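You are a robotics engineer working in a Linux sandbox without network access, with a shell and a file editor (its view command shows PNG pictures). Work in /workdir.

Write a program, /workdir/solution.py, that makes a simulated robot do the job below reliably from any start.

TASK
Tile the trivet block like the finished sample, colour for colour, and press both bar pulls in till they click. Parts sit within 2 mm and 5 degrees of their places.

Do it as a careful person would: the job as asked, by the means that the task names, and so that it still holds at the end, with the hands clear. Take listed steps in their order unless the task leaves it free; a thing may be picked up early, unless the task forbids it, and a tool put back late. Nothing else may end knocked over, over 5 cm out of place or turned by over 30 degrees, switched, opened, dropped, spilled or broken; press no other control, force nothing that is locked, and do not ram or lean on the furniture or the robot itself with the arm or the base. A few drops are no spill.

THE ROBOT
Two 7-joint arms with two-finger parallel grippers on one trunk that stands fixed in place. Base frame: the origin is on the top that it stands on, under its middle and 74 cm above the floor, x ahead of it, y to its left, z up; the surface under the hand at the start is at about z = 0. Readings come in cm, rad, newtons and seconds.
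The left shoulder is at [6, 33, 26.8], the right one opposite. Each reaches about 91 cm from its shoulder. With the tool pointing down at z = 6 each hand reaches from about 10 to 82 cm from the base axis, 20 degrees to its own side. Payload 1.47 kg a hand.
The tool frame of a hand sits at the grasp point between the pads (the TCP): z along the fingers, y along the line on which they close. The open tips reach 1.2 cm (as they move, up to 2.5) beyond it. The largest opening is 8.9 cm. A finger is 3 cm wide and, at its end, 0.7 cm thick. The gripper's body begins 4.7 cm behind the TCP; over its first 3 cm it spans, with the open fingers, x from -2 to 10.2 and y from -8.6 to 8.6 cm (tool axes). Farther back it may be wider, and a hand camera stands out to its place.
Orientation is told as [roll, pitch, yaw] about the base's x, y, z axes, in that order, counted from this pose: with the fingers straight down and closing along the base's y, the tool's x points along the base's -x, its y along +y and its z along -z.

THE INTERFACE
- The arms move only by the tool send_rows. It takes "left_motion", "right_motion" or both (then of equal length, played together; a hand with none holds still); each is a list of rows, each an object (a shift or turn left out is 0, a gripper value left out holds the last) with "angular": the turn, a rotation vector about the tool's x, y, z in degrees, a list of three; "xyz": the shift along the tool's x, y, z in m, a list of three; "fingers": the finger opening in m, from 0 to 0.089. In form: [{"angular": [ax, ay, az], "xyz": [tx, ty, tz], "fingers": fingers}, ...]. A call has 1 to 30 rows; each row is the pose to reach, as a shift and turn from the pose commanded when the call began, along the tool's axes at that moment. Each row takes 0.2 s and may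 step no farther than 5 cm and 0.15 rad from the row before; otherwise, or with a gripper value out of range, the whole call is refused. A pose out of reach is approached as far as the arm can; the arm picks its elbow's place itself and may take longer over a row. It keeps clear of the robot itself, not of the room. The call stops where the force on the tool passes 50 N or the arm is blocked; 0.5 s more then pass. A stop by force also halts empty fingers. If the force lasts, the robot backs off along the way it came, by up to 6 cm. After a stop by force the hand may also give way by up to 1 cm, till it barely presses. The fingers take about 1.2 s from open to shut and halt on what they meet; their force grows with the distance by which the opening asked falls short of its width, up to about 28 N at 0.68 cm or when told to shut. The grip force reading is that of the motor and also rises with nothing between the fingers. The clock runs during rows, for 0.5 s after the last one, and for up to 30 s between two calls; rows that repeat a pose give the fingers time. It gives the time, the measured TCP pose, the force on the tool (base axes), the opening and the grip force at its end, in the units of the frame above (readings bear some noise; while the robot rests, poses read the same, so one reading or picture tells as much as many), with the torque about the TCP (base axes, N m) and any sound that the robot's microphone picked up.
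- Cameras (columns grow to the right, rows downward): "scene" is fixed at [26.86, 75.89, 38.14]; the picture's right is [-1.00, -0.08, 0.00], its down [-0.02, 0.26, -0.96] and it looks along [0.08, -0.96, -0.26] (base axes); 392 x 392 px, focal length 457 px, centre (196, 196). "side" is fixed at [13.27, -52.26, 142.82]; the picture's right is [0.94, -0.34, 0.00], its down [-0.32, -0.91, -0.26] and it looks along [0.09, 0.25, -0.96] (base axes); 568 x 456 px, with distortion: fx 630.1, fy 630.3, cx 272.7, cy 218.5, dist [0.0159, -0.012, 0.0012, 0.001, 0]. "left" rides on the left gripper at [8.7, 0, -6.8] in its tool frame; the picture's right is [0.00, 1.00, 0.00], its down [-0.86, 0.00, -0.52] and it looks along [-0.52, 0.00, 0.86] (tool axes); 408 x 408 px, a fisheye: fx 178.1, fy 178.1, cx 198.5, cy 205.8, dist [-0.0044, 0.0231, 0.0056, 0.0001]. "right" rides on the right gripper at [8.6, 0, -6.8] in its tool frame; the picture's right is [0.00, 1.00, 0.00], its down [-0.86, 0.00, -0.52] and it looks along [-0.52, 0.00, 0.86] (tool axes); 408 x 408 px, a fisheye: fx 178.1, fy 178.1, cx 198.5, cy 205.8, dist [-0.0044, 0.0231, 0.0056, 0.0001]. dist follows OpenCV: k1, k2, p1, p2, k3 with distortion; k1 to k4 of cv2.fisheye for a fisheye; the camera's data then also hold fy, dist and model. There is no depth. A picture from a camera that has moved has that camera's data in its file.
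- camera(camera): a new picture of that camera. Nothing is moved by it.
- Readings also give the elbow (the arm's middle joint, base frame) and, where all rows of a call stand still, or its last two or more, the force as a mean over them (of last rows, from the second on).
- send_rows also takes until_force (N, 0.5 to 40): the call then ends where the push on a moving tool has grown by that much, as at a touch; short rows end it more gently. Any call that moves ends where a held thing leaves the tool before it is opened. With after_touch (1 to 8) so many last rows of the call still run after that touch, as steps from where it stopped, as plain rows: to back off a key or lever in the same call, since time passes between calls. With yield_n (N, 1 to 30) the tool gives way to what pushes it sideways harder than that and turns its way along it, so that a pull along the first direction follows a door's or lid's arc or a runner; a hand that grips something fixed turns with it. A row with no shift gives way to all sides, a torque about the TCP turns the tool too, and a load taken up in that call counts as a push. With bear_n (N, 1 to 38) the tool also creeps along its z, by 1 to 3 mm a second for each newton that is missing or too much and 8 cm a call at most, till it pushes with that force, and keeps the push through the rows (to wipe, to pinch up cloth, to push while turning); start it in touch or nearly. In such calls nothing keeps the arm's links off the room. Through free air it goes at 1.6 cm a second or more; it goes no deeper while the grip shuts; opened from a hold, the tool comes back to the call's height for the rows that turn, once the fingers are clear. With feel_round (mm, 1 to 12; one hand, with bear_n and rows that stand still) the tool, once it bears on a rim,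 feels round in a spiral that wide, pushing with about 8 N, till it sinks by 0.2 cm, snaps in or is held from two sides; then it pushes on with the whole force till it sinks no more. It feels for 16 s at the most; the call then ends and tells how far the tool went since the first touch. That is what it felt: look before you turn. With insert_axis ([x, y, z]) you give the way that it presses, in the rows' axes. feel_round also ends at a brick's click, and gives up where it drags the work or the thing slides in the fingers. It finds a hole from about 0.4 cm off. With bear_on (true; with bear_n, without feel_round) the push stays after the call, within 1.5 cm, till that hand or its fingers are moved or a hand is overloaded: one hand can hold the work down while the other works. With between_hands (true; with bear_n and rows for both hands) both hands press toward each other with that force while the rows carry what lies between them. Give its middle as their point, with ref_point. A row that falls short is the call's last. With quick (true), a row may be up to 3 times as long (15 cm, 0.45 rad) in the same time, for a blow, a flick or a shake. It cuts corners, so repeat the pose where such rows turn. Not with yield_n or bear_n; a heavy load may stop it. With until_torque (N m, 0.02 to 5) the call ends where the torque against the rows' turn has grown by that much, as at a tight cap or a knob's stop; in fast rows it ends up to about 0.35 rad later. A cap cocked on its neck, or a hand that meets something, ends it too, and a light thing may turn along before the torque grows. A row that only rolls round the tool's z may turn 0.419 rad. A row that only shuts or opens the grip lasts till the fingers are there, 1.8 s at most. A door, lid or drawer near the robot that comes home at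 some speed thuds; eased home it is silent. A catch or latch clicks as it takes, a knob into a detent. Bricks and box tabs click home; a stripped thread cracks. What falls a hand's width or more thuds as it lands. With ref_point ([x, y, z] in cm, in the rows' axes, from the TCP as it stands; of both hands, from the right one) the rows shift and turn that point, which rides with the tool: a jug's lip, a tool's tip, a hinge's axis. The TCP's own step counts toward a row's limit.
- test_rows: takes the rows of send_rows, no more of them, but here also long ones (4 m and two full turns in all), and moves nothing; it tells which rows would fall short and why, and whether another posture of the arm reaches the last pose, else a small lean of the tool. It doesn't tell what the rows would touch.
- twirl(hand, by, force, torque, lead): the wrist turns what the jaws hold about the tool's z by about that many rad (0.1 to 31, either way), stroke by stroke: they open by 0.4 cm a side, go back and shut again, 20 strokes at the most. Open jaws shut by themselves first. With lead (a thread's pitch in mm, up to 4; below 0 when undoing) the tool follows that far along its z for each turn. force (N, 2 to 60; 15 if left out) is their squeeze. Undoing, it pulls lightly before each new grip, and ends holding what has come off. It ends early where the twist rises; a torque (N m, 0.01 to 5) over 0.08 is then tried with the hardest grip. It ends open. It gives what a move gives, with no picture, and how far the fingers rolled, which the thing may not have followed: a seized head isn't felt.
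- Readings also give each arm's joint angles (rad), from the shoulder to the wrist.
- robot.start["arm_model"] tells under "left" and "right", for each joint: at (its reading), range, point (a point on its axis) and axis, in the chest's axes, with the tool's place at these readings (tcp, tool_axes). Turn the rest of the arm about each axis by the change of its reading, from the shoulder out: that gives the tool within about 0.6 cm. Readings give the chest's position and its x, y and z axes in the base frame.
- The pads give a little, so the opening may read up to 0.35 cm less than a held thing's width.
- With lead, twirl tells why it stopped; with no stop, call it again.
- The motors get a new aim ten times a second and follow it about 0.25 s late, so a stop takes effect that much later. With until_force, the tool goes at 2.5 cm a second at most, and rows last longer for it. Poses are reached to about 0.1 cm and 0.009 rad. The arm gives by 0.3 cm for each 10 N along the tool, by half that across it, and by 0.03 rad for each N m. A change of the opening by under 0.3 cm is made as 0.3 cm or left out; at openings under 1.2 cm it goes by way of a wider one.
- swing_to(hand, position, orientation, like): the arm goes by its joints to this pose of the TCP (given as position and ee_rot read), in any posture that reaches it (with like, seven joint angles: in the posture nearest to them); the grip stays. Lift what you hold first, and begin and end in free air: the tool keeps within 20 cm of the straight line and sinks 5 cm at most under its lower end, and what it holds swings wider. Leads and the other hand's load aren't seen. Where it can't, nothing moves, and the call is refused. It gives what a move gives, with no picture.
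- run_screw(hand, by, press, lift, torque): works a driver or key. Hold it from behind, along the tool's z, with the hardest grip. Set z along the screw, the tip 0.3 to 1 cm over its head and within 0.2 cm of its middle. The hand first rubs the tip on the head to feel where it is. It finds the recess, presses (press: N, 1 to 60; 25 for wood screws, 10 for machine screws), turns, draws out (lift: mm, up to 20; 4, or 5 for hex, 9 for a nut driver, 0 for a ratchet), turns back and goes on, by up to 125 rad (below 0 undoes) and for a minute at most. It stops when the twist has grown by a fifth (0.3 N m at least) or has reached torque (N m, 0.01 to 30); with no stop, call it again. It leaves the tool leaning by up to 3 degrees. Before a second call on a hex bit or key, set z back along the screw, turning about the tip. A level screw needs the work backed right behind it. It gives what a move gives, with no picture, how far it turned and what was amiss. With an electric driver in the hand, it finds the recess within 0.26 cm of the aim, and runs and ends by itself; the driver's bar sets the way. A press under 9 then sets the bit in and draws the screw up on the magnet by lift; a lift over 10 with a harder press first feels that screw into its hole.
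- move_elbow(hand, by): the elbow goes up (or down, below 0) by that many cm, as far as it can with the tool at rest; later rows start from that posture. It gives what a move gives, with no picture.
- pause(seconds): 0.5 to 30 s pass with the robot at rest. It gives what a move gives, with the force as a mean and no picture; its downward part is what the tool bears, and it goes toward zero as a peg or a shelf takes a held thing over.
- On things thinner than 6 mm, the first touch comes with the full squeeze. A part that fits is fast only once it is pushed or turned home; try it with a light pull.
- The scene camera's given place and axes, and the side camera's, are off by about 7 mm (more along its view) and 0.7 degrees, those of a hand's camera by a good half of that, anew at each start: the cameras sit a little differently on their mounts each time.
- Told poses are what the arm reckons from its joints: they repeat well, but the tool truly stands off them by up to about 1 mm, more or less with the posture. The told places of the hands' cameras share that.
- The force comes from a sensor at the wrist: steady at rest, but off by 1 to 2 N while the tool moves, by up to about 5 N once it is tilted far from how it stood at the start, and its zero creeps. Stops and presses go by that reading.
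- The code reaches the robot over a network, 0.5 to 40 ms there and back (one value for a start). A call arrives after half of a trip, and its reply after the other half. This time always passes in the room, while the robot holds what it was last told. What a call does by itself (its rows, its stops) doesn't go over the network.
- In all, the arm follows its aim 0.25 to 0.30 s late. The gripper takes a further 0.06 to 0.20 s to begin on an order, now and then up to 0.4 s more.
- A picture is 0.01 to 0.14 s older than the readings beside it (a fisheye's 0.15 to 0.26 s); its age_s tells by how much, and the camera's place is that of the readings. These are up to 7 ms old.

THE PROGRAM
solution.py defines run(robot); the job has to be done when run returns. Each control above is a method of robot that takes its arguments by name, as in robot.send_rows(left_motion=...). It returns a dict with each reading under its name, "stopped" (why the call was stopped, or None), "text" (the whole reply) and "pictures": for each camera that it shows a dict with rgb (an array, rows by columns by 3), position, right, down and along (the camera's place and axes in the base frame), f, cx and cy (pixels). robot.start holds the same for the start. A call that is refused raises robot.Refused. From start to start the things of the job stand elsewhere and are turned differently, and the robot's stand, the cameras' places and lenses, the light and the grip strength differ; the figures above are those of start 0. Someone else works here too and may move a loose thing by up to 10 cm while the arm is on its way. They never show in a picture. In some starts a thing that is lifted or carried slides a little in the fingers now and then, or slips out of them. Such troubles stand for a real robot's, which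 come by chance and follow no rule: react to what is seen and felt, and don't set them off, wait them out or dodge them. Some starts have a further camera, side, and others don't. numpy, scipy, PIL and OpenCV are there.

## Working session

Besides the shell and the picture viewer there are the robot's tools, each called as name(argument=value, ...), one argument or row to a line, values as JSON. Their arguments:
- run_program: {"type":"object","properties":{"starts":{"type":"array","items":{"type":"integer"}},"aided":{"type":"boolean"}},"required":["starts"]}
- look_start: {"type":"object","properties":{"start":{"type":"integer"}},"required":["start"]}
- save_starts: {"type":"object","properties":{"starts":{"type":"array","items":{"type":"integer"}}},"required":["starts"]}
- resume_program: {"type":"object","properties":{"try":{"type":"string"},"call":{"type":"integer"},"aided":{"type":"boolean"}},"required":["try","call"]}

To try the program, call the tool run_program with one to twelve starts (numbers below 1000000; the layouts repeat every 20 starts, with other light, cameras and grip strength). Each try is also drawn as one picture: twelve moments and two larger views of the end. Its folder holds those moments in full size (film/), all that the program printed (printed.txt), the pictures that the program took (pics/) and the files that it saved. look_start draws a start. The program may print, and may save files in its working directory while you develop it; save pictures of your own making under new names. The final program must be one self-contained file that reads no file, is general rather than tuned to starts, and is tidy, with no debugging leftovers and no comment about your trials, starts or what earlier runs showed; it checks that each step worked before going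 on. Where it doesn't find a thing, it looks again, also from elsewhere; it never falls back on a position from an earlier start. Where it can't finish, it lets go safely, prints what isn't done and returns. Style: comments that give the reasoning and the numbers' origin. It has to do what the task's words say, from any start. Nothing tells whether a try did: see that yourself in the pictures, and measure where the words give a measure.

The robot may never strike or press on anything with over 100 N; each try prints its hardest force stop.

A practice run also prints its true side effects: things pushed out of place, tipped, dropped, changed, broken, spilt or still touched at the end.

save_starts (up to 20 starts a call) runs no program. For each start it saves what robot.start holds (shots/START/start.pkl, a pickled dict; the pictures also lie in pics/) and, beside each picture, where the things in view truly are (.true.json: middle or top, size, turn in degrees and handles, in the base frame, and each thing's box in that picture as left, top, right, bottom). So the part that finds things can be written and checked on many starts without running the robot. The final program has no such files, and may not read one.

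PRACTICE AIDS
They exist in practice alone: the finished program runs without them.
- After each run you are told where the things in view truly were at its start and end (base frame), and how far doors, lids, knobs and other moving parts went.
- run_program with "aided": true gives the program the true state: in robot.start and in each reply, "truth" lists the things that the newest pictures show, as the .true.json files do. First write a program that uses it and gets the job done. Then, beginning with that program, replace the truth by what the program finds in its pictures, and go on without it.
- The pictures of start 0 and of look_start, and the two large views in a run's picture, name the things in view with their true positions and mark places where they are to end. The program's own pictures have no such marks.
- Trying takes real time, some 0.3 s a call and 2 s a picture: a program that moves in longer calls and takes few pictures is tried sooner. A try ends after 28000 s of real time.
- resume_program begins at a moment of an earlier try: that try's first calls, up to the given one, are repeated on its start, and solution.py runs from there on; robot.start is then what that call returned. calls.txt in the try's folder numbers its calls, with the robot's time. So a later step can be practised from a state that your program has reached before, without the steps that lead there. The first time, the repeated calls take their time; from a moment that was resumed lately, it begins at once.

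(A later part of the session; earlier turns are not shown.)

```bash
cd /workdir && ls && cat mk.sh lg.sh && wc -l src/* dev/* && ./lg.sh 012 17 18 19 | head -150
```

```text
dev
lg.sh
mk.sh
pics
runs
sheet.py
shots
solution.py
src
start0
t1.py
t2.py
t3.py
t4.py
t5.py
up.py
v
#!/bin/bash
# mk.sh [extra dev files]: program + shim ; mk.sh final: program alone
cd /workdir
if [ "$1" = final ]; then cat src/[a-y]_*.py > solution.py; else cat src/[a-y]_*.py dev/shim.py dev/notes.py "$@" > solution.py; fi
python3 -c "compile(open('/workdir/solution.py').read(),'s','exec')"
#!/bin/bash
# lg.sh run starts...: the unusual lines of the logs
r=$1; shift
for s in "$@"; do echo "== $s"; grep -v '   sight True\|   pick True\|   held\|blockcheck \[\|let_go\|feel -*0.0[0-9]\|injected\|SET ASIDE\| rack \| block (\|   bar \|inserted\|   bear\|HEARD\|feel 0.[12]\|--- pull\|doubtful \[\]' /workdir/runs/${r}_start$s/dbg.txt | sed 's/\[[ 0-9.]*\] \[[ 0-9.]*\] (.*) call/call/; s/the tile of //; s/  */ /g; s/units //; s/ y0.0 t0.0//' | awk '/--- row/{h=$0;next} {if(h!=""){print h;h=""} print}' | cut -c1-${W:-150}; done
   121 src/a_head.py
    98 src/b_shot.py
   187 src/c_fit.py
   111 src/d_read.py
   138 src/e_arm.py
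   268 src/f_bench.py
   307 src/g_tiles.py
   118 src/h_pulls.py
    46 src/i_run.py
    58 dev/base.py
    37 dev/cam.py
    10 dev/e1.py
    37 dev/e2.py
    31 dev/e3.py
    50 dev/e4.py
    12 dev/e5.py
     4 dev/ed.py
    28 dev/edge.py
    12 dev/kin.py
    41 dev/notes.py
    11 dev/o1.py
    25 dev/o10.py
    17 dev/o11.py
     7 dev/o12.py
    12 dev/o13.py
     6 dev/o14.py
    17 dev/o15.py
    21 dev/o16.py
    21 dev/o17.py
    31 dev/o18.py
    18 dev/o19.py
    17 dev/o2.py
    16 dev/o3.py
    21 dev/o4.py
    29 dev/o5.py
    15 dev/o6.py
    20 dev/o7.py
    18 dev/o8.py
    16 dev/o9.py
    40 dev/off.py
    65 dev/shim.py
    53 dev/x1.py
    49 dev/x2.py
  2259 total
== 17
 54.5 match True 17 [0.1 0.2 0.18 0.08 0.17 0.21 0.19 0.08 0.17 0.13 0.2 0.19 0.19 0.21 0.16 0.14]
 62.5 stuck? ([ 18.36 -39.8 13.87] y-90.1 t0.3) [-19.59, -47.6, 22.5]
 65.7 MEND ([ 18.8 -38.39 16.8 ] y-90.1 t0.2) [-17.48, -51.2, 25.1]
 67.9 MENDED ([ 41.83 -19.83 29.05] y0.0 t0.3) [7.48, -45.1, 54.0]
 71.5 free ([ 22.27 -28.45 9.61] y-90.0 t0.4) [-10.41, -55.9, 36.51]
 71.5 --- row 1, 1 to 3 call 44
 81.9 INJECT drop at [15.47 -5.24 5.79]
 93.0 SEARCH 19 ([19.23 -8.42 -2. ] y5.2 t0.0) err [-0. -0.06 -0.05] dyaw -0.6 tilt 180
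 107.1 MEND ([ 19.36 -41.49 27.02] y-84.3 t0.5) [-15.4, -52.9, 32.4]
 109.3 MENDED ([ 41.81 -19.8 29.05] y0.1 t0.1) [7.4, -45.09, 54.0]
 114.3 pick raised Setback('the arm does not reach there') ([0.23 0.2 3.16] y0.1 t0.4) [0.2, 0.2, 0.2]
 114.3 PRINT row 1, 1 to 3: the arm does not reach there
 123.2 SEARCH 22 ([19.15 -8.44 -2. ] y5.4 t0.0) err [-0.02 0.02 -0.05] dyaw -0.4 tilt 180
 136.0 MEND ([ 19.37 -41.28 27.01] y-84.1 t0.3) [-15.59, -52.69, 32.39]
 138.2 MENDED ([ 41.81 -19.84 29.13] y0.1 t0.1) [7.39, -45.1, 54.0]
 143.2 pick raised Setback('the arm does not reach there') ([0.14 0.18 3.4 ] y-0.1 t0.3) [0.2, 0.1, 0.1]
 143.2 PRINT row 1, 1 to 3: the arm does not reach there
 152.2 SEARCH 25 ([19.14 -8.47 -2. ] y5.5 t0.0) err [-0.05 0.03 -0.05] dyaw -0.4 tilt 180
 163.8 MEND ([ 19.31 -42.74 27.05] y-84.4 t0.1) [-17.0, -50.92, 32.9]
 165.8 MENDED ([ 41.81 -19.83 29.1 ] y0.0 t0.2) [7.5, -45.01, 54.01]
 171.0 pick raised Setback('the arm does not reach there') ([0.07 0.13 1.89] y-0.2 t0.3) [0.1, 0.1, 0.2]
 171.0 PRINT row 1, 1 to 3: the arm does not reach there
 180.0 SEARCH 28 ([19.14 -8.47 -2. ] y5.2 t0.0) err [-0.05 0.03 -0.05] dyaw -0.6 tilt 180
 190.7 MEND ([ 19.16 -39.71 27.02] y-84.4 t0.5) [-15.3, -52.87, 32.6]
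 192.9 MENDED ([ 41.83 -19.82 29.11] y0.1 t0.1) [7.5, -45.11, 53.91]
 197.7 pick raised Setback('the arm does not reach there') ([0.15 0.25 4.84] y-0.2 t0.6) [0.1, 0.2, 0.2]
 197.7 PRINT row 1, 1 to 3: the arm does not reach there
 206.6 SEARCH 31 ([19.15 -8.46 -2. ] y5.4 t0.0) err [-0.05 0.02 -0.05] dyaw -0.4 tilt 180
 219.5 MEND ([ 19.35 -41.31 27.06] y-84.6 t0.3) [-15.49, -52.8, 32.31]
 221.6 MENDED ([ 41.78 -19.85 29.09] y0.2 t0.1) [7.4, -45.11, 53.9]
 226.4 pick raised Setback('the arm does not reach there') ([0.14 0.22 3.42] y0.0 t0.5) [0.2, 0.2, 0.1]
 226.4 PRINT row 1, 1 to 3: the arm does not reach there
 235.5 SEARCH 34 ([19.14 -8.48 -2. ] y5.4 t0.0) err [-0.07 0.03 -0.05] dyaw -0.5 tilt 180
 247.5 MEND ([ 19.33 -41.34 26.98] y-84.4 t0.5) [-15.51, -52.88, 32.3]
 249.8 MENDED ([ 41.81 -19.86 29.1 ] y-0.2 t0.3) [7.39, -44.99, 53.98]
 254.6 pick raised Setback('the arm does not reach there') ([0.21 0.27 3.19] y0.3 t0.4) [0.0, 0.2, -0.1]
 254.6 PRINT row 1, 1 to 3: the arm does not reach there
 263.5 SEARCH 37 ([19.14 -8.49 -2. ] y5.6 t0.0) err [-0.07 0.03 -0.05] dyaw -0.2 tilt 180
 275.1 MEND ([ 19.32 -41.42 27.01] y-84.0 t0.5) [-15.5, -52.89, 32.2]
 277.2 MENDED ([ 41.79 -19.87 29.05] y0.0 t0.3) [7.5, -45.19, 53.91]
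 282.3 pick raised Setback('the arm does not reach there') ([0.03 0.31 3.52] y0.2 t0.4) [-0.2, 0.4, -0.1]
 282.3 PRINT row 1, 1 to 3: the arm does not reach there
 291.3 SEARCH 40 ([19.13 -8.48 -2. ] y5.5 t0.0) err [-0.07 0.04 -0.05] dyaw -0.3 tilt 180
 302.7 MEND ([ 19.35 -42.76 27.09] y-84.3 t0.2) [-16.89, -51.0, 32.99]
 304.8 MENDED ([ 41.82 -19.84 29.09] y0.1 t0.3) [7.51, -45.13, 54.0]
 309.9 pick raised Setback('the arm does not reach there') ([0.11 0.16 2.04] y0.0 t0.2) [0.0, 0.4, 0.0]
 309.9 PRINT row 1, 1 to 3: the arm does not reach there
 318.9 SEARCH 43 ([19.13 -8.46 -2. ] y5.4 t0.0) err [-0.04 0.04 -0.05] dyaw -0.5 tilt 180
 328.7 MEND ([ 19.21 -39.87 27.01] y-84.4 t0.5) [-15.18, -53.01, 32.6]
 330.9 MENDED ([ 41.77 -19.8 29.13] y0.2 t0.1) [7.4, -45.09, 54.0]
 335.7 pick raised Setback('the arm does not reach there') ([0.15 0.16 4.75] y-0.2 t0.9) [0.1, 0.4, -0.3]
 335.7 PRINT row 1, 1 to 3: the arm does not reach there
 335.7 Traceback (most recent call last):
 File "solution.py", line 1454, in run
 try: (globals().get('experiment') or _run)(_Proxy(robot))
 ~~~~~~~~~~~~~~~~~~~~~~~~~~~~~~~~~~~~~^^^^^^^^^^^^^^^
 File "solution.py", line 1545, in experiment
 for pocket in [pocket for pocket in order if not tiler.lay(pocket, may_wait=True)]: tiler.lay(pocket)
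 ~~~~~~~~~^^^^^^^^^^^^^^^^^^^^^^^
 File "solution.py", line 1448, in new
 note(self, *a, **k); return old(self, *a, **k)
 ~~~^^^^^^^^^^^^^^^
 File "solution.py", line 1060, in lay
 raise GiveUp(f"{pocket} could not be laid")
<run_path>.GiveUp: row 1, 1 to 3 could not be laid

 335.7 END calls 176 pics 44 cpu 65.89
== 18
 55.0 match True 16 [0.09 0.14 0.1 0.11 0.07 0.24 0.09 0.12 0.28 0.07 0.22 0.21 0.18 0.11 0.13 0.11]
 63.0 stuck? ([ 18.37 -39.84 13.95] y-89.8 t0.3) [-20.0, -46.89, 22.9]
 66.2 MEND ([ 18.87 -38.25 16.67] y-89.7 t0.1) [-18.49, -49.89, 26.0]
 69.3 MENDED ([ 43.57 -15.72 29.31] y0.0 t0.2) [8.79, -40.49, 55.5]
 73.7 free ([ 22.35 -28.42 9.5 ] y-90.0 t0.3) [-9.8, -56.3, 36.49]
 73.7 --- row 1, 1 to 3 call 44
 81.5 Traceback (most recent call last):
 File "solution.py", line 1454, in run
 try: (globals().get('experiment') or _run)(_Proxy(robot))
 ~~~~~~~~~~~~~~~~~~~~~~~~~~~~~~~~~~~~~^^^^^^^^^^^^^^^
 File "solution.py", line 1545, in experiment
 for pocket in [pocket for pocket in order if not tiler.lay(pocket, may_wait=True)]: tiler.lay(pocket)
 ~~~~~~~~~^^^^^^^^^^^^^^^^^^^^^^^
 File "solution.py", line 1448, in new
 note(self, *a, **k); return old(self, *a, **k)
 ~~~^^^^^^^^^^^^^^^
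 File "solution.py", line 1051, in lay
 self.place(tile, pocket)
 ~~~~~~~~~~^^^^^^^^^^^^^^
 File "solution.py", line 1529, in _place2
 if abs(x) < 37 and -6 < y < 15 and 0.15 < room < 1.3 and b.room(area(spot * frame(z=-.9), 3, 5), tile, 0) > -1.2 and clearance(area(spot, 3.2, 6), [(
 ~~~~~~^^^^^^^^^^^^^^^^^^^^^^^^^^^^^^^^^^^^^^^^^^
TypeError: Bench.room() takes 3 positional arguments but 4 were given

 81.5 END calls 49 pics 17 cpu 6.00
== 19
 49.9 match True 16 [0.05 0.1 0.08 0.07 0.15 0.18 0.15 0.03 0.18 0.06 0.12 0.11 0.07 0.09 0.06 0.1 ]
 57.9 stuck? ([ 18.33 -39.81 13.87] y-90.3 t0.3) [-21.01, -45.31, 24.3]
 61.1 MEND ([ 18.76 -38.62 16.61] y-90.3 t0.2) [-19.79, -47.8, 27.1]
 64.3 MENDED ([ 43.88 -14.73 28.42] y-0.2 t0.1) [8.91, -39.11, 55.8]
 68.7 free ([ 22.39 -28.46 9.56] y-89.8 t0.2) [-10.71, -55.22, 37.39]
 68.7 --- row 1, 1 to 3 call 44
 79.4 INJECT drop at [ 5.7 -5.24 5.78]
 90.6 SEARCH 19 ([ 9.29 -5.96 1.43] y-10.2 t4.6) err [ 0.03 0.03 -0.09] dyaw -0.1 tilt 0
 106.0 pick False ([ 0.02 0. -1.79]) 3.80 2.20 err [-0.04 0.03 -0.11] dyaw -0.4 tilt 0
 139.7 --- row 1, 4 to 5 call 79
 149.6 INJECT drop at [-22.16 -5.25 5.74]
 154.1 SEARCH 25 ([-26.47 -5.63 -2. ] y-10.8 t0.0) err [ 0. -0.01 -0.02] dyaw 0.3 tilt 0
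 166.7 pick False ([-0.04 0. -1.9 ] y90.0 t0.0) 6.40 4.80 err [ 0.01 -0.03 0.01] dyaw -0.5 tilt 0
 203.8 --- row 1, 6 to 8 call 112
 211.1 Traceback (most recent call last):
 File "solution.py", line 1454, in run
 try: (globals().get('experiment') or _run)(_Proxy(robot))
 ~~~~~~~~~~~~~~~~~~~~~~~~~~~~~~~~~~~~~^^^^^^^^^^^^^^^
 File "solution.py", line 1545, in experiment
 for pocket in [pocket for pocket in order if not tiler.lay(pocket, may_wait=True)]: tiler.lay(pocket)
 ~~~~~~~~~^^^^^^^^^^^^^^^^^^^^^^^
 File "solution.py", line 1448, in new
 note(self, *a, **k); return old(self, *a, **k)
 ~~~^^^^^^^^^^^^^^^
 File "solution.py", line 1051, in lay
 self.place(tile, pocket)
 ~~~~~~~~~~^^^^^^^^^^^^^^
 File "solution.py", line 1529, in _place2
 if abs(x) < 37 and -6 < y < 15 and 0.15 < room < 1.3 and b.room(area(spot * frame(z=-.9), 3, 5), tile, 0) > -1.2 and clearance(area(spot, 3.2, 6), [(
 ~~~~~~^^^^^^^^^^^^^^^^^^^^^^^^^^^^^^^^^^^^^^^^^^
TypeError: Bench.room() takes 3 positional arguments but 4 were given

 211.1 END calls 117 pics 29 cpu 17.41
```

```bash
cd /workdir && cat src/a_head.py src/b_shot.py src/c_fit.py
```

```text
"""Tile the trivet block like the finished sample, then press in both bar pulls.

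The right arm does the job and its hand camera does all the seeing.  That
camera's told place is off by about 0.4 cm, twice what a pocket forgives, so it
is first calibrated on the block.  The pockets are read from the block's ribs
and the colours from the sample.  Each part is then looked at, gripped, measured
in the fingers, set down by touch and checked; one that was moved or has slipped
is looked for and taken again.

Lengths are in cm, forces in N.  Every frame here is upright: z up, x along the
thing's length.  The hand's frame is the tool frame turned over, so its z points
from the fingertips to the wrist and the camera rides on its -x side.
"""
import math
from itertools import product

import cv2
import numpy as np
from scipy.optimize import least_squares, linear_sum_assignment, minimize
from scipy.spatial.transform import Rotation

# The kit, as measured in calibrated pictures and by touch.
BLOCK = (30.0, 16.0, 3.0)    # length, width, height of its top over the mat
MAT_HEIGHT = 0.9             # the mat's top over the table
PITCH = 2.6                  # the ribs stand on a square grid of this pitch ...
ROWS, UNITS = 5, 8           # ... with so many rows of so many units
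RIB_HEIGHT = 0.5
TILE_WIDTH, TILE_HEIGHT = 2.2, 1.0
HOLE = (12.9, 4.8, 0.49)     # the pulls' holes: +-along, +-across, radius
BAR_LENGTH, BAR_RADIUS = 13.5, 0.58
BAR_HOME = 3.15              # a bar's axis over the block when it is home
RACK = (30.2, 2.4, 1.5)      # length, width, height of its top over the mat
BAR_IN_RACK = (8.5, 4.65)    # a racked bar's middle: +-along the rack, over the mat
EASEL_TILT = 50.0            # degrees
EASEL_MIDDLE = 9.5           # the middle of the sample's tiles over the table

# The hand.
TIP = 2.5                    # nearly shut fingers end this far below the TCP
FINGER = (3.0, 0.7)          # a fingertip's width and thickness
LENS = 8.65                  # the camera rides this far to -x of the TCP
TURN_OVER = np.diag([-1.0, 1.0, -1.0])    # hand axes <-> tool axes


class GiveUp(Exception):
    """A step failed and trying again did not help."""


class Setback(Exception):
    """A step failed in a way that a new look and a new try may mend."""


class Slipped(Setback):
    """What the hand held is gone."""


# ---------------------------------------------------------------- geometry

class Pose:
    """A frame: origin p and axes R (columns)."""

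    def __init__(self, p=(0.0, 0.0, 0.0), R=None):
        self.p = np.array(p, float)
        self.R = np.eye(3) if R is None else np.array(R, float)

    def __call__(self, points):
        return np.asarray(points, float) @ self.R.T + self.p

    def __mul__(self, other):
        return Pose(self(other.p), self.R @ other.R)

    def local(self, points):
        return (np.asarray(points, float) - self.p) @ self.R

    def inverse(self):
        return Pose(-self.p @ self.R, self.R.T)

    def moved(self, step):
        """Shifted along, and turned (rad) about, its own axes."""
        return self * Pose(step[:3], Rotation.from_rotvec(step[3:]).as_matrix())

    def at_height(self, z):
        return Pose([self.p[0], self.p[1], z], self.R)

    def levelled(self):
        return frame(*self.p, self.yaw)

    @property
    def yaw(self):
        return math.degrees(math.atan2(self.R[1, 0], self.R[0, 0]))

    @property
    def tilt(self):
        return math.degrees(math.acos(min(1.0, self.R[2, 2])))


def frame(x=0.0, y=0.0, z=0.0, yaw=0.0, pitch=0.0, roll=0.0):
    turn = Rotation.from_euler("xyz", [roll, pitch, yaw], degrees=True)
    return Pose([x, y, z], turn.as_matrix())


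def apart(a, b):
    """Level distance between two poses."""
    return float(np.linalg.norm(a.p[:2] - b.p[:2]))


def angle_between(a, b, period=180.0):
    """Difference in yaw of things that look the same every `period` degrees."""
    return abs((a.yaw - b.yaw + period / 2) % period - period / 2)


def grid(xs, ys, z=0.0):
    x, y = np.meshgrid(xs, ys, indexing="ij")
    return np.stack([x, y, np.full(x.shape, float(z))], -1)


def corners(xs, ys, zs):
    return np.array([(x, y, z) for x in xs for y in ys for z in zs], float)


def tile_length(units):
    return (units - 1) * PITCH + TILE_WIDTH


# ---------------------------------------------------------------- pictures

EDGE_FLOOR = 7.0    # grey levels over two pixels: about three times the cameras' grain


class Shot:
    """A picture of the hand camera, and the way between it and the room."""

    def __init__(self, picture, hand, opening, mount):
        self.rgb = np.asarray(picture["rgb"], np.float32)
        self.hand = hand
        self.mount = mount    # the camera's error on its mount, shared by all shots
        u, _, vt = np.linalg.svd(np.stack([picture[k] for k in ("right", "down", "along")], 1))
        self.told = Pose(picture["position"], u @ vt)
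        self.focal = np.array([picture["f"], picture.get("fy", picture["f"])])
        # The told centre counts from a pixel's corner, OpenCV from its middle.
        self.centre = np.array([picture["cx"], picture["cy"]]) - 0.5
        self.dist = picture["dist"]
        self.free = np.zeros(self.rgb.shape[:2], np.uint8)
        size = len(self.free)
        cv2.circle(self.free, (size // 2, size // 2), size // 2 - 8, 1, -1)
        self.free[3 * size // 4:] = 0    # the palm fills the lowest quarter
        pad = opening / 2
        tip, knuckle, link = (corners((-1.6, 1.6), (pad - 0.1, outer), (z,))
                              for outer, z in ((pad + 1.0, -TIP - 0.15), (pad + 2.2, 1.2), (9.0, 5.0)))
        for side in (-1, 1):
            self.hide(hand(np.vstack([tip, knuckle]) * [1, side, 1]))
            self.hide(hand(np.vstack([knuckle, link]) * [1, side, 1]))

    @property
    def eye(self):
        return self.told.moved(self.mount)

    def hide(self, points):
        """Leave out what a convex thing with these corners covers."""
        hull = cv2.convexHull(np.round(self.project(points)).astype(np.int32))
        cv2.fillConvexPoly(self.free, hull, 0)

    def project(self, points):
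        q = self.eye.local(points)
        radius = np.hypot(q[..., 0], q[..., 1]) + 1e-9
        angle = np.arctan2(radius, q[..., 2])
        a2, k = angle * angle, self.dist
        bent = angle * (1 + a2 * (k[0] + a2 * (k[1] + a2 * (k[2] + a2 * k[3]))))
        return q[..., :2] * (bent / radius)[..., None] * self.focal + self.centre

    def read(self, pixels, image):
        """Values of an image at a 2-D array of pixels, and which of them show the room."""
        pixels = pixels.astype(np.float32)
        values = cv2.remap(image, pixels, None, cv2.INTER_CUBIC)
        return values, cv2.remap(self.free, pixels, None, cv2.INTER_NEAREST) > 0

    def sample(self, points, image=None):
        return self.read(self.project(points), self.rgb if image is None else image)

    def colour(self, pose, length, width=TILE_WIDTH):
        """Log colour of a tile's top, or None if it is not in view.

        Glare only ever adds light, so the darker part of the face is taken."""
        patch = grid(np.linspace(-1, 1, 15) * (length / 2 - 0.45), np.linspace(-1, 1, 5) * 0.27 * width)
        values, seen = self.sample(pose(patch))
        if seen.mean() < 0.6:
            return None
        values = values[seen]
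        darker = values[np.argsort(values.sum(1))[:len(values) // 2]]
        return np.log(np.maximum(darker.mean(0), 1.0))

    def edges(self, image, points, outward, reach):
        """Look for an edge near each point, `reach` pixels either way.

        A one-channel image has to fall on the way out; in colour any change
        counts.  Of several edges the innermost is taken, because shadows, side
        faces and neighbours all lie farther out than a thing's own rim.
        Gives the pixels found, the edges' normals, and which points are in view
        and which of them have an edge."""
        pixels = self.project(points[0])
        along = self.project(points[0] + 0.02 * points[1]) - pixels
        along /= np.linalg.norm(along, axis=1, keepdims=True) + 1e-12
        normal = along[:, ::-1] * [1, -1]
        out = self.project(points[0] + 0.02 * outward) - pixels
        normal *= np.where((out * normal).sum(1) < 0, -1, 1)[:, None]
        steps = np.arange(-reach - 1, reach + 1.01, 0.25)
        line = pixels[:, None] + steps[:, None] * normal[:, None]
        profile, seen = self.read(line, image)
        for side in (-1, 1):
            profile = profile + self.read(line + side * along[:, None], image)[0]
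        change = (profile[:, :-8] - profile[:, 8:]) / 3    # over two pixels
        change = np.linalg.norm(change, axis=2) if change.ndim == 3 else change
        before, here, after = change[:, :-2], change[:, 1:-1], change[:, 2:]
        floor = np.maximum(EDGE_FLOOR, 0.5 * change.max(1, keepdims=True))
        peak = (here >= before) & (here > after) & (here > floor)
        row, i = np.arange(len(pixels)), peak.argmax(1)
        a, b, c = before[row, i], here[row, i], after[row, i]
        offset = steps[i + 5] + 0.125 * (a - c) / np.minimum(a - 2 * b + c, -1e-6) * peak.any(1)
        seen = seen.all(1)
        return pixels + offset[:, None] * normal, normal, seen, seen & peak.any(1)


# ---------------------------------------------------------------- fitting outlines

def rectangle_rim(length, width, spacing):
    """Points on a rectangle's four sides: place, direction, way out, side number."""
    parts = []
    for side, (out, half, run) in enumerate([((1, 0, 0), length / 2, width), ((-1, 0, 0), length / 2, width),
                                             ((0, 1, 0), width / 2, length), ((0, -1, 0), width / 2, length)]):
        out = np.array(out, float)
        along = np.cross([0, 0, 1], out)
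        count = max(7, round(run / spacing))
        for u in np.linspace(0.3 - run / 2, run / 2 - 0.3, count):
            parts.append([*(half * out + u * along), *along, *out, side])
    return np.array(parts)


class TileShape:
    """A tile's outline; its pose is that of its top face."""

    def __init__(self, length, width=TILE_WIDTH, height=TILE_HEIGHT):
        self.width, self.height = width, height
        self.top = rectangle_rim(length, width, 0.3)

    def rim(self, eye):
        # Over a side face that shows, the bevel glints; the face's lower edge is the cleaner one.
        rim, sight = self.top.copy(), eye - self.top[:, :3]
        face_angle = self.height * (sight * rim[:, 6:9]).sum(1) / (sight * sight).sum(1)
        rim[face_angle > 0.02, 2] -= self.height    # 0.02 rad are 3.5 pixels
        return rim

    @staticmethod
    def image(shot):
        # Glints on the bevels and the ribs are thin bright lines, which would double the edges.
        return cv2.morphologyEx(shot.rgb, cv2.MORPH_OPEN, np.ones((3, 3)))


class BarShape:
    """A pull's bar, in blue over red, where steel stands out from wood whatever it mirrors."""

    @staticmethod
    def rim(eye):
        toward = np.array([0.0, *eye[1:]]) / np.linalg.norm(eye[1:])
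        along = np.array([1.0, 0.0, 0.0])
        beside = np.cross(toward, along)
        parts = []
        for side, way in enumerate((1, -1)):
            # An end face mirrors the wood, so the bar seems to end at that face's upper arc.
            for angle in np.linspace(-0.6, 0.6, 7):
                point = way * BAR_LENGTH / 2 * along + BAR_RADIUS * (math.cos(angle) * toward + math.sin(angle) * beside)
                parts.append([*point, *beside, *(way * along), side])
            for x in np.linspace(-0.47, 0.47, 30) * BAR_LENGTH:
                parts.append([*(x * along + way * BAR_RADIUS * beside), *along, *(way * beside), side + 2])
        return np.array(parts)

    @staticmethod
    def image(shot):
        return 80 * np.minimum(np.log((shot.rgb[..., 2] + 10) / (shot.rgb[..., 0] + 10)), -0.2)


class BlockShape:
    """The block's top: its outline and the four holes, in red less green, where its wood is bright."""

    def __init__(self):
        holes = []
        for x, y, _ in corners((-HOLE[0], HOLE[0]), (-HOLE[1], HOLE[1]), (0,)):
            for angle in np.linspace(0, 2 * np.pi, 10, endpoint=False):
                c, s = math.cos(angle), math.sin(angle)
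                holes.append([x + HOLE[2] * c, y + HOLE[2] * s, 0, -s, c, 0, -c, -s, 0, 4])
        self.outline, self.holes = rectangle_rim(*BLOCK[:2], 0.7), np.array(holes)

    def rim(self, eye):
        # Where a side face shows, wood meets wood and the top's edge is not to be seen.
        face_hidden = ((self.outline[:, :3] - eye) * self.outline[:, 6:9]).sum(1) > 0.3
        return np.vstack([self.outline[face_hidden], self.holes])

    @staticmethod
    def image(shot):
        return shot.rgb[..., 0] - shot.rgb[..., 1]


def fit(shape, pose, shots, slack, reaches=(4, 2.5, 1.5), mount_slack=None, within=1.4):
    """Lay a shape's rim on the edges in the shots.

    `slack` tells how far the pose may be off along and about its own axes (cm,
    degrees; 0 holds that one).  With `mount_slack` the camera's mount is fitted
    as well.  Gives the pose and, for each side of the shape that is in view, the
    share of it that has an edge `within` so many pixels; 1.4 are a bevel's width."""
    mount = shots[0].mount
    slack = np.concatenate([slack, np.zeros(6) if mount_slack is None else mount_slack])
    slack = slack * np.tile(np.repeat([1.0, math.pi / 180], 3), 2)
    free, state, mount_before = slack > 0, np.zeros(12), mount.copy()
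    images = [shape.image(shot) for shot in shots]

    def place(values):
        state[free] = values * slack[free]
        mount[:] = mount_before + state[6:]
        return pose.moved(state[:6])

    def misses(values):
        now = place(values)
        return [((shot.project(now(rim[:, :3])) - pixels) * normal).sum(1)
                for shot, (rim, pixels, normal, _, _) in zip(shots, found)]

    def cost(values):
        # Edges are good to 0.3 px; the logarithm keeps stray ones from pulling.
        miss = np.concatenate([m[f[4]] for m, f in zip(misses(values), found)]) / 0.3
        scale = reach * 1.3
        return np.concatenate([np.sign(miss) * scale * np.sqrt(np.log1p((miss / scale) ** 2)), 2 * values])

    values = np.zeros(free.sum())
    for reach in reaches:
        now, found = place(values), []
        for shot, image in zip(shots, images):
            rim = shape.rim(now.local(shot.eye.p))
            found.append((rim, *shot.edges(image, (now(rim[:, :3]), rim[:, 3:6] @ now.R.T),
                                           rim[:, 6:9] @ now.R.T, reach)))
        values = least_squares(cost, values, method="lm", xtol=1e-4, ftol=1e-4).x
    close = np.concatenate([(np.abs(m) < within) & f[4] for m, f in zip(misses(values), found)])
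    seen = np.concatenate([f[3] for f in found])
    sides = np.concatenate([f[0][:, 9] for f in found])
    support = {int(side): close[seen & (sides == side)].mean()
               for side in set(sides) if (seen & (sides == side)).sum() >= 4}
    return place(values), support


# ---------------------------------------------------------------- searching

CELL = 0.12    # cm to a pixel of a top view: about what the camera resolves from 20 cm
HUE_WEIGHT = 2.5    # light and shade change brightness far more than hue, so hue weighs more


def shifted(image, rows, columns):
    move = np.float32([[1, 0, -columns], [0, 1, -rows]])
    return cv2.warpAffine(image, move, image.shape[::-1])


def find_rectangles(shots, middle, reach, sizes, cell=CELL, plain=True, most=12):
    """Level rectangles of the given sizes at the height of `middle`, within `reach` of it.

    All four sides have to show an edge, so a piece of a longer thing or a gap
    between things scores low.  Gives (score, index of the size, pose), best first."""
    steps = np.arange(-reach, reach, cell)
    count = len(steps)
    views = []
    for shot in shots:
        top, seen = shot.sample(grid(steps, steps) + middle)
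        # Ratios of colours are the same in light and in shade.
        top = np.log(cv2.GaussianBlur(np.maximum(top, 0), (0, 0), 1.3) + 15)
        light = top.mean(2, keepdims=True)
        views.append(np.dstack([light + HUE_WEIGHT * (top - light),
                                cv2.erode(np.float32(seen), np.ones((5, 5)))]))
    turn = min(6.0, math.degrees(4 * cell / max(max(size) for size in sizes)))
    best = np.zeros((len(sizes), count, count), np.float32)
    best_yaw = np.zeros_like(best)
    for yaw in np.linspace(0, 180, round(180 / turn), endpoint=False):
        warp = cv2.getRotationMatrix2D(((count - 1) / 2,) * 2, -yaw, 1)
        ends = sides = busy = weight = 0
        for view in views:
            turned = cv2.warpAffine(view, warp, (count, count))
            colour, seen = turned[..., :3], np.float32(turned[..., 3] > 0.99)
            gx, gy = (np.sqrt(cv2.transform(cv2.Sobel(colour, -1, *d) ** 2, np.ones((1, 3)))) / 4
                      for d in ((0, 1), (1, 0)))
            total = gx + gy + 0.2    # a step of 20 % counts half, a stronger one little more
            ends = ends + seen * np.maximum(gx - gy, 0) / total
            sides = sides + seen * np.maximum(gy - gx, 0) / total
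            busy = busy + seen * (gx + gy) / total
            weight = weight + seen
        ends, sides, busy = (a / np.maximum(weight, 1) for a in (ends, sides, busy))
        for k, size in enumerate(sizes):
            length, width = (s / cell for s in size)
            end = cv2.blur(ends, (int(width - 2) | 1, 1))
            side = cv2.blur(sides, (1, int(length - 2) | 1))
            four = [shifted(end, s * length / 2, 0) for s in (-1, 1)] + [shifted(side, 0, s * width / 2) for s in (-1, 1)]
            score = 4 / sum(1 / (a + 1e-3) for a in four)
            if plain:
                score -= 0.8 * cv2.blur(busy, (max(1, int(width - 9)) | 1, max(1, int(length - 9)) | 1))
            score = cv2.warpAffine(score, warp, (count, count), flags=cv2.INTER_LINEAR | cv2.WARP_INVERSE_MAP)
            better = score > best[k]
            best[k][better], best_yaw[k][better] = score[better], yaw
    hits = []
    for k in range(len(sizes)):
        peaks = (best[k] == cv2.dilate(best[k], np.ones((11, 11)))) & (best[k] > 0.05)
        found = [(float(best[k, i, j]), k, frame(*(middle + [steps[i], steps[j], 0]), float(best_yaw[k, i, j]) - 180))
                 for i, j in np.argwhere(peaks)]
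        hits += sorted(found, key=lambda hit: -hit[0])[:most]
    return sorted(hits, key=lambda hit: -hit[0])
```

```bash
cd /workdir && cat src/d_read.py src/e_arm.py
```

```text
# ---------------------------------------------------------------- pockets, sample and colours

class Pocket:
    def __init__(self, row, first, units):
        self.row, self.first, self.units = row, first, units
        self.place = frame((first + (units - UNITS) / 2) * PITCH, (row - (ROWS - 1) / 2) * PITCH, TILE_HEIGHT)
        self.colour = None    # what the sample shows here
        self.tile = None      # the tile that is meant for it
        self.filled = False

    def __str__(self):
        return f"the tile of row {self.row + 1}, units {self.first + 1} to {self.first + self.units}"


def read_pockets(shots, block):
    """The pockets, from the cross ribs: a rib is a streak on the plain bed."""
    along, across = np.linspace(-0.9, 0.9, 19), np.linspace(-0.7, 0.7, 9)
    streak = np.zeros((ROWS, UNITS - 1))
    for row, line in np.ndindex(streak.shape):
        middle = [(line + 1 - UNITS / 2) * PITCH, (row - (ROWS - 1) / 2) * PITCH, RIB_HEIGHT / 2]
        sizes = []
        for shot in shots:
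            values, seen = shot.sample(block(grid(along, across) + middle))
            if seen.all():
                profile = np.log(values.mean((1, 2)) + 10)
                rest = profile - np.linspace(profile[:3].mean(), profile[-3:].mean(), len(profile))
                sizes.append(np.ptp(rest[5:-5]))
        streak[row, line] = np.median(sizes) if sizes else np.nan
    if np.isnan(streak).any():
        return None
    # The streaks fall into two groups, rib and no rib; part them at the widest step.
    ranked = np.sort(streak.ravel())
    limit = ranked[np.argmax(np.diff(ranked[:-ROWS]))]
    pockets = []
    for row in range(ROWS):
        cuts = [0, *(np.flatnonzero(streak[row] > limit) + 1), UNITS]
        pockets += [Pocket(row, a, b - a) for a, b in zip(cuts, cuts[1:])]
    return pockets


def dark_lines(shot, blur):
    """How much each pixel looks like a dark joint between tiles, 0 to 1."""
    light = np.log(shot.rgb.max(2) + 10)
    dip = cv2.morphologyEx(light, cv2.MORPH_BLACKHAT, cv2.getStructuringElement(cv2.MORPH_ELLIPSE, (7, 7)))
    return cv2.GaussianBlur(np.minimum(dip / 0.4, 1.0), (0, 0), blur)


def joint_pattern(pockets):
    """Points on a finished trivet and their weights: + on the joints, - on the tiles.

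    Long joints, cross joints and tiles weigh so that a plain face scores 0 and
    only the right way round scores in full."""
    long_joints = [((unit + 0.5 - UNITS / 2) * PITCH, (line - ROWS / 2) * PITCH)
                   for line in range(ROWS + 1) for unit in range(UNITS)]
    cross_joints, faces = [], []
    for pocket in pockets:
        x, y = pocket.place.p[:2]
        for half in range(-pocket.units, pocket.units + 1):
            points = [(x + half * PITCH / 2, y + dy) for dy in (-0.5, 0.5)]
            (cross_joints if abs(half) == pocket.units else faces).extend(points)
    groups = ((long_joints, 0.5), (cross_joints, 0.5), (faces, -1.0))
    points = np.array([(x, y, 0.0) for group, _ in groups for x, y in group])
    return points, np.concatenate([np.full(len(group), weight / len(group)) for group, weight in groups])


def find_sample(shot, pockets, table):
    """Where the pattern of joints stands on its easel, facing the robot: (score, pose)."""
    points, weights = joint_pattern(pockets)
    cell, border = 0.3, 50
    xs, ys = (shot.eye.p[k] + np.arange(low, high, cell) for k, low, high in ((0, -15, 65), (1, -50, 50)))
    lines, planes, best = dark_lines(shot, 1.0), {}, (-1.0, None)
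    for yaw in range(-24, 25, 3):
        for way in (-90, 90):
            stand = frame(0, 0, table + EASEL_MIDDLE, yaw, pitch=-EASEL_TILT) * frame(yaw=way)
            score = 0
            for (x, y, z), weight in zip(stand(points), weights):
                level = round(z, 2)
                if level not in planes:
                    values, seen = shot.sample(grid(xs, ys, level), lines)
                    planes[level] = values * seen
                i, j = border + round(x / cell), border + round(y / cell)
                score = score + weight * planes[level][i:i + len(xs) - 2 * border, j:j + len(ys) - 2 * border]
            i, j = np.unravel_index(score.argmax(), score.shape)
            if score[i, j] > best[0]:
                best = (float(score[i, j]), frame(xs[i + border], ys[j + border]) * stand)
    return best


def fit_sample(shots, pockets, pose):
    """Refine the sample's pose in all six ways: (score, pose)."""
    points, weights = joint_pattern(pockets)
    unit = np.array([0.4, 0.4, 0.8, 0.05, 0.04, 0.03])    # steps that move the pattern by a pixel or two
    for blur in (2.5, 1.0):
        images = [dark_lines(shot, blur) for shot in shots]

        def cost(step):
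            places = pose.moved(step * unit)(points)[None]
            return -np.mean([np.prod(shot.sample(places, image), 0)[0] @ weights
                             for shot, image in zip(shots, images)])

        result = minimize(cost, np.zeros(6), method="Nelder-Mead",
                          options={"initial_simplex": np.vstack([np.zeros(6), np.eye(6)]), "xatol": 0.05})
        pose = pose.moved(result.x * unit)
    return -result.fun, pose


def dullest(colours):
    """Of several looks at one face the darkest, since glare only ever adds light."""
    return min((colour for colour in colours if colour is not None), key=sum, default=None)


# ---------------------------------------------------------------- the arm

SHOULDER = Pose((6, -33, 26.8))


class Arm:
    """Moves one hand by poses in the base frame.

    Rows count from the commanded pose, but they are worked out from the measured
    one, so each call also takes out the error that the one before left."""

    def __init__(self, robot, side):
        self.robot, self.side = robot, side
        self.mount = np.zeros(6)
        self.holding = None    # width of what is in the fingers
        self.clicks = 0        # how many have been heard
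        self.note(robot.start)

    def note(self, reply):
        roll, pitch, yaw = np.degrees(reply[self.side + "_ee_rot"])
        self.angles = np.array([wrist_yaw(yaw), pitch, roll])
        self.pose = frame(*reply[self.side + "_position"], *self.angles)
        self.opening = reply[self.side + "_opening"]
        self.elbow = reply[self.side + "_elbow"]
        self.stopped = reply.get("stopped")
        self.force = np.array(reply[self.side + "_force"])
        if any(sound in str(reply.get("heard")) for sound in ("snap", "click")):
            self.clicks += 1
        if self.holding and (self.opening < self.holding - 0.4 or "left the tool" in (self.stopped or "")):
            self.holding = None
            raise Slipped("it slipped out of the fingers")

    def send(self, poses, opening=None, **options):
        rows = []
        for pose in poses:
            step = self.pose.inverse() * pose
            rows.append({"xyz": (TURN_OVER @ step.p / 100).tolist(),
                         "angular": (TURN_OVER @ Rotation.from_matrix(step.R).as_rotvec(degrees=True)).tolist()})
            if opening is not None:
                rows[-1]["fingers"] = opening / 100
        self.note(self.robot.send_rows(**{self.side + "_motion": rows}, **options))

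    def follow(self, *targets, opening=None, step=4.0, rest=0, **options):
        """Go through the targets on straight lines, `step` cm to a row, then stand for `rest` rows."""
        poses, start = [], np.concatenate([self.pose.p, self.angles])
        for target in targets:
            roll, pitch, yaw = Rotation.from_matrix(target.R).as_euler("xyz", degrees=True)
            end = np.array([*target.p, wrist_yaw(yaw), pitch, roll])
            way = end - start
            count = max(1, math.ceil(np.linalg.norm(way[:3]) / step), math.ceil(np.abs(way[3:]).sum() / 7))
            poses += [frame(*(start + way * k / count)) for k in range(1, count + 1)]
            start = end
        poses += poses[-1:] * rest
        while poses:
            self.send(poses[:30], opening, **options)
            poses = poses[30:]
            if self.stopped or (poses and np.linalg.norm(poses[0].p - self.pose.p) > 4.9):
                break

    def move(self, *targets, opening=None, step=4.0):
        """Go through free air and make sure of having arrived.

        A picture is up to 0.26 s old, so the hand rests two rows longer."""
        for route in (targets, targets[-1:], targets[-1:]):
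            self.follow(*route, opening=opening, step=step, rest=2)
            if self.stopped:
                raise Setback("the arm was stopped on its way")
            if self.is_at(targets[-1], 0.6):
                return
        raise Setback("the arm does not reach there")

    def is_at(self, target, within):
        off = self.pose.inverse() * target
        return np.linalg.norm(off.p) < within and Rotation.from_matrix(off.R).magnitude() < within / 12

    def trim(self, target, within=0.07):
        """Work the joints' play of about 0.1 cm out of a pose."""
        for _ in range(3):
            if not self.is_at(target, within):
                self.follow(target, rest=1)

    def touch(self, target, force=3.0, step=0.15):
        """Creep toward a pose; True if something was met before it.

        At 0.15 cm a row the arm's lag of 0.3 s adds only a few newtons."""
        self.follow(target, step=step, until_force=force)
        return bool(self.stopped)

    def fingers(self, opening):
        self.holding = None
        self.send([self.pose], opening)

    def grip(self, width):
        """Shut on a thing of this width; False if something else, or nothing, is in the fingers."""
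        # The full squeeze comes 0.7 cm under the width; pads give by up to 0.35 cm.
        self.fingers(width - 0.9 if width > 2.1 else 0.0)
        if width - 0.35 < self.opening < width + 0.2:
            self.holding = width
        return bool(self.holding)

    def look(self):
        reply = self.robot.camera(camera=self.side)
        return Shot(reply["pictures"][self.side], self.pose, self.opening, self.mount)

    def swing_home(self):
        """Back to the pose and the posture that the arm had at the start."""
        start = {name: self.robot.start[f"{self.side}_{name}"] for name in ("position", "ee_rot", "joint angles")}
        try:
            self.note(self.robot.swing_to(hand=self.side, position=start["position"], orientation=start["ee_rot"],
                                          like=start["joint angles"]))
        except self.robot.Refused:
            self.note(self.robot.move_elbow(hand=self.side, by=30))


def wrist_yaw(yaw):
    """The same yaw, counted within the wrist's range, which ends near +90 degrees."""
    return 90 - (90 - yaw) % 360


def handy(pose, period=180):
    """Of a thing's look-alike poses the one for which the camera points away from the easel and the robot."""
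    turns = round((-80 - pose.yaw) / period)
    return pose * frame(yaw=turns * period)


def camera_over(point, z, yaw):
    """An upright hand pose at height z that has the camera straight over a point.

    Within 20 cm of the shoulder the elbow jams, so there the hand is turned outward."""
    hand = frame(point[0], point[1], z, yaw) * frame(LENS)
    return hand if apart(hand, SHOULDER) > 20 or z < 10 else frame(point[0] + LENS, point[1], z)


def tip_reach(opening):
    """How far the fingertips end below the TCP: they swing up as they open."""
    return float(np.interp(opening, [3.2, 4.4, 6.5, 8.9], [TIP, 2.38, 2.0, 1.2]))
```

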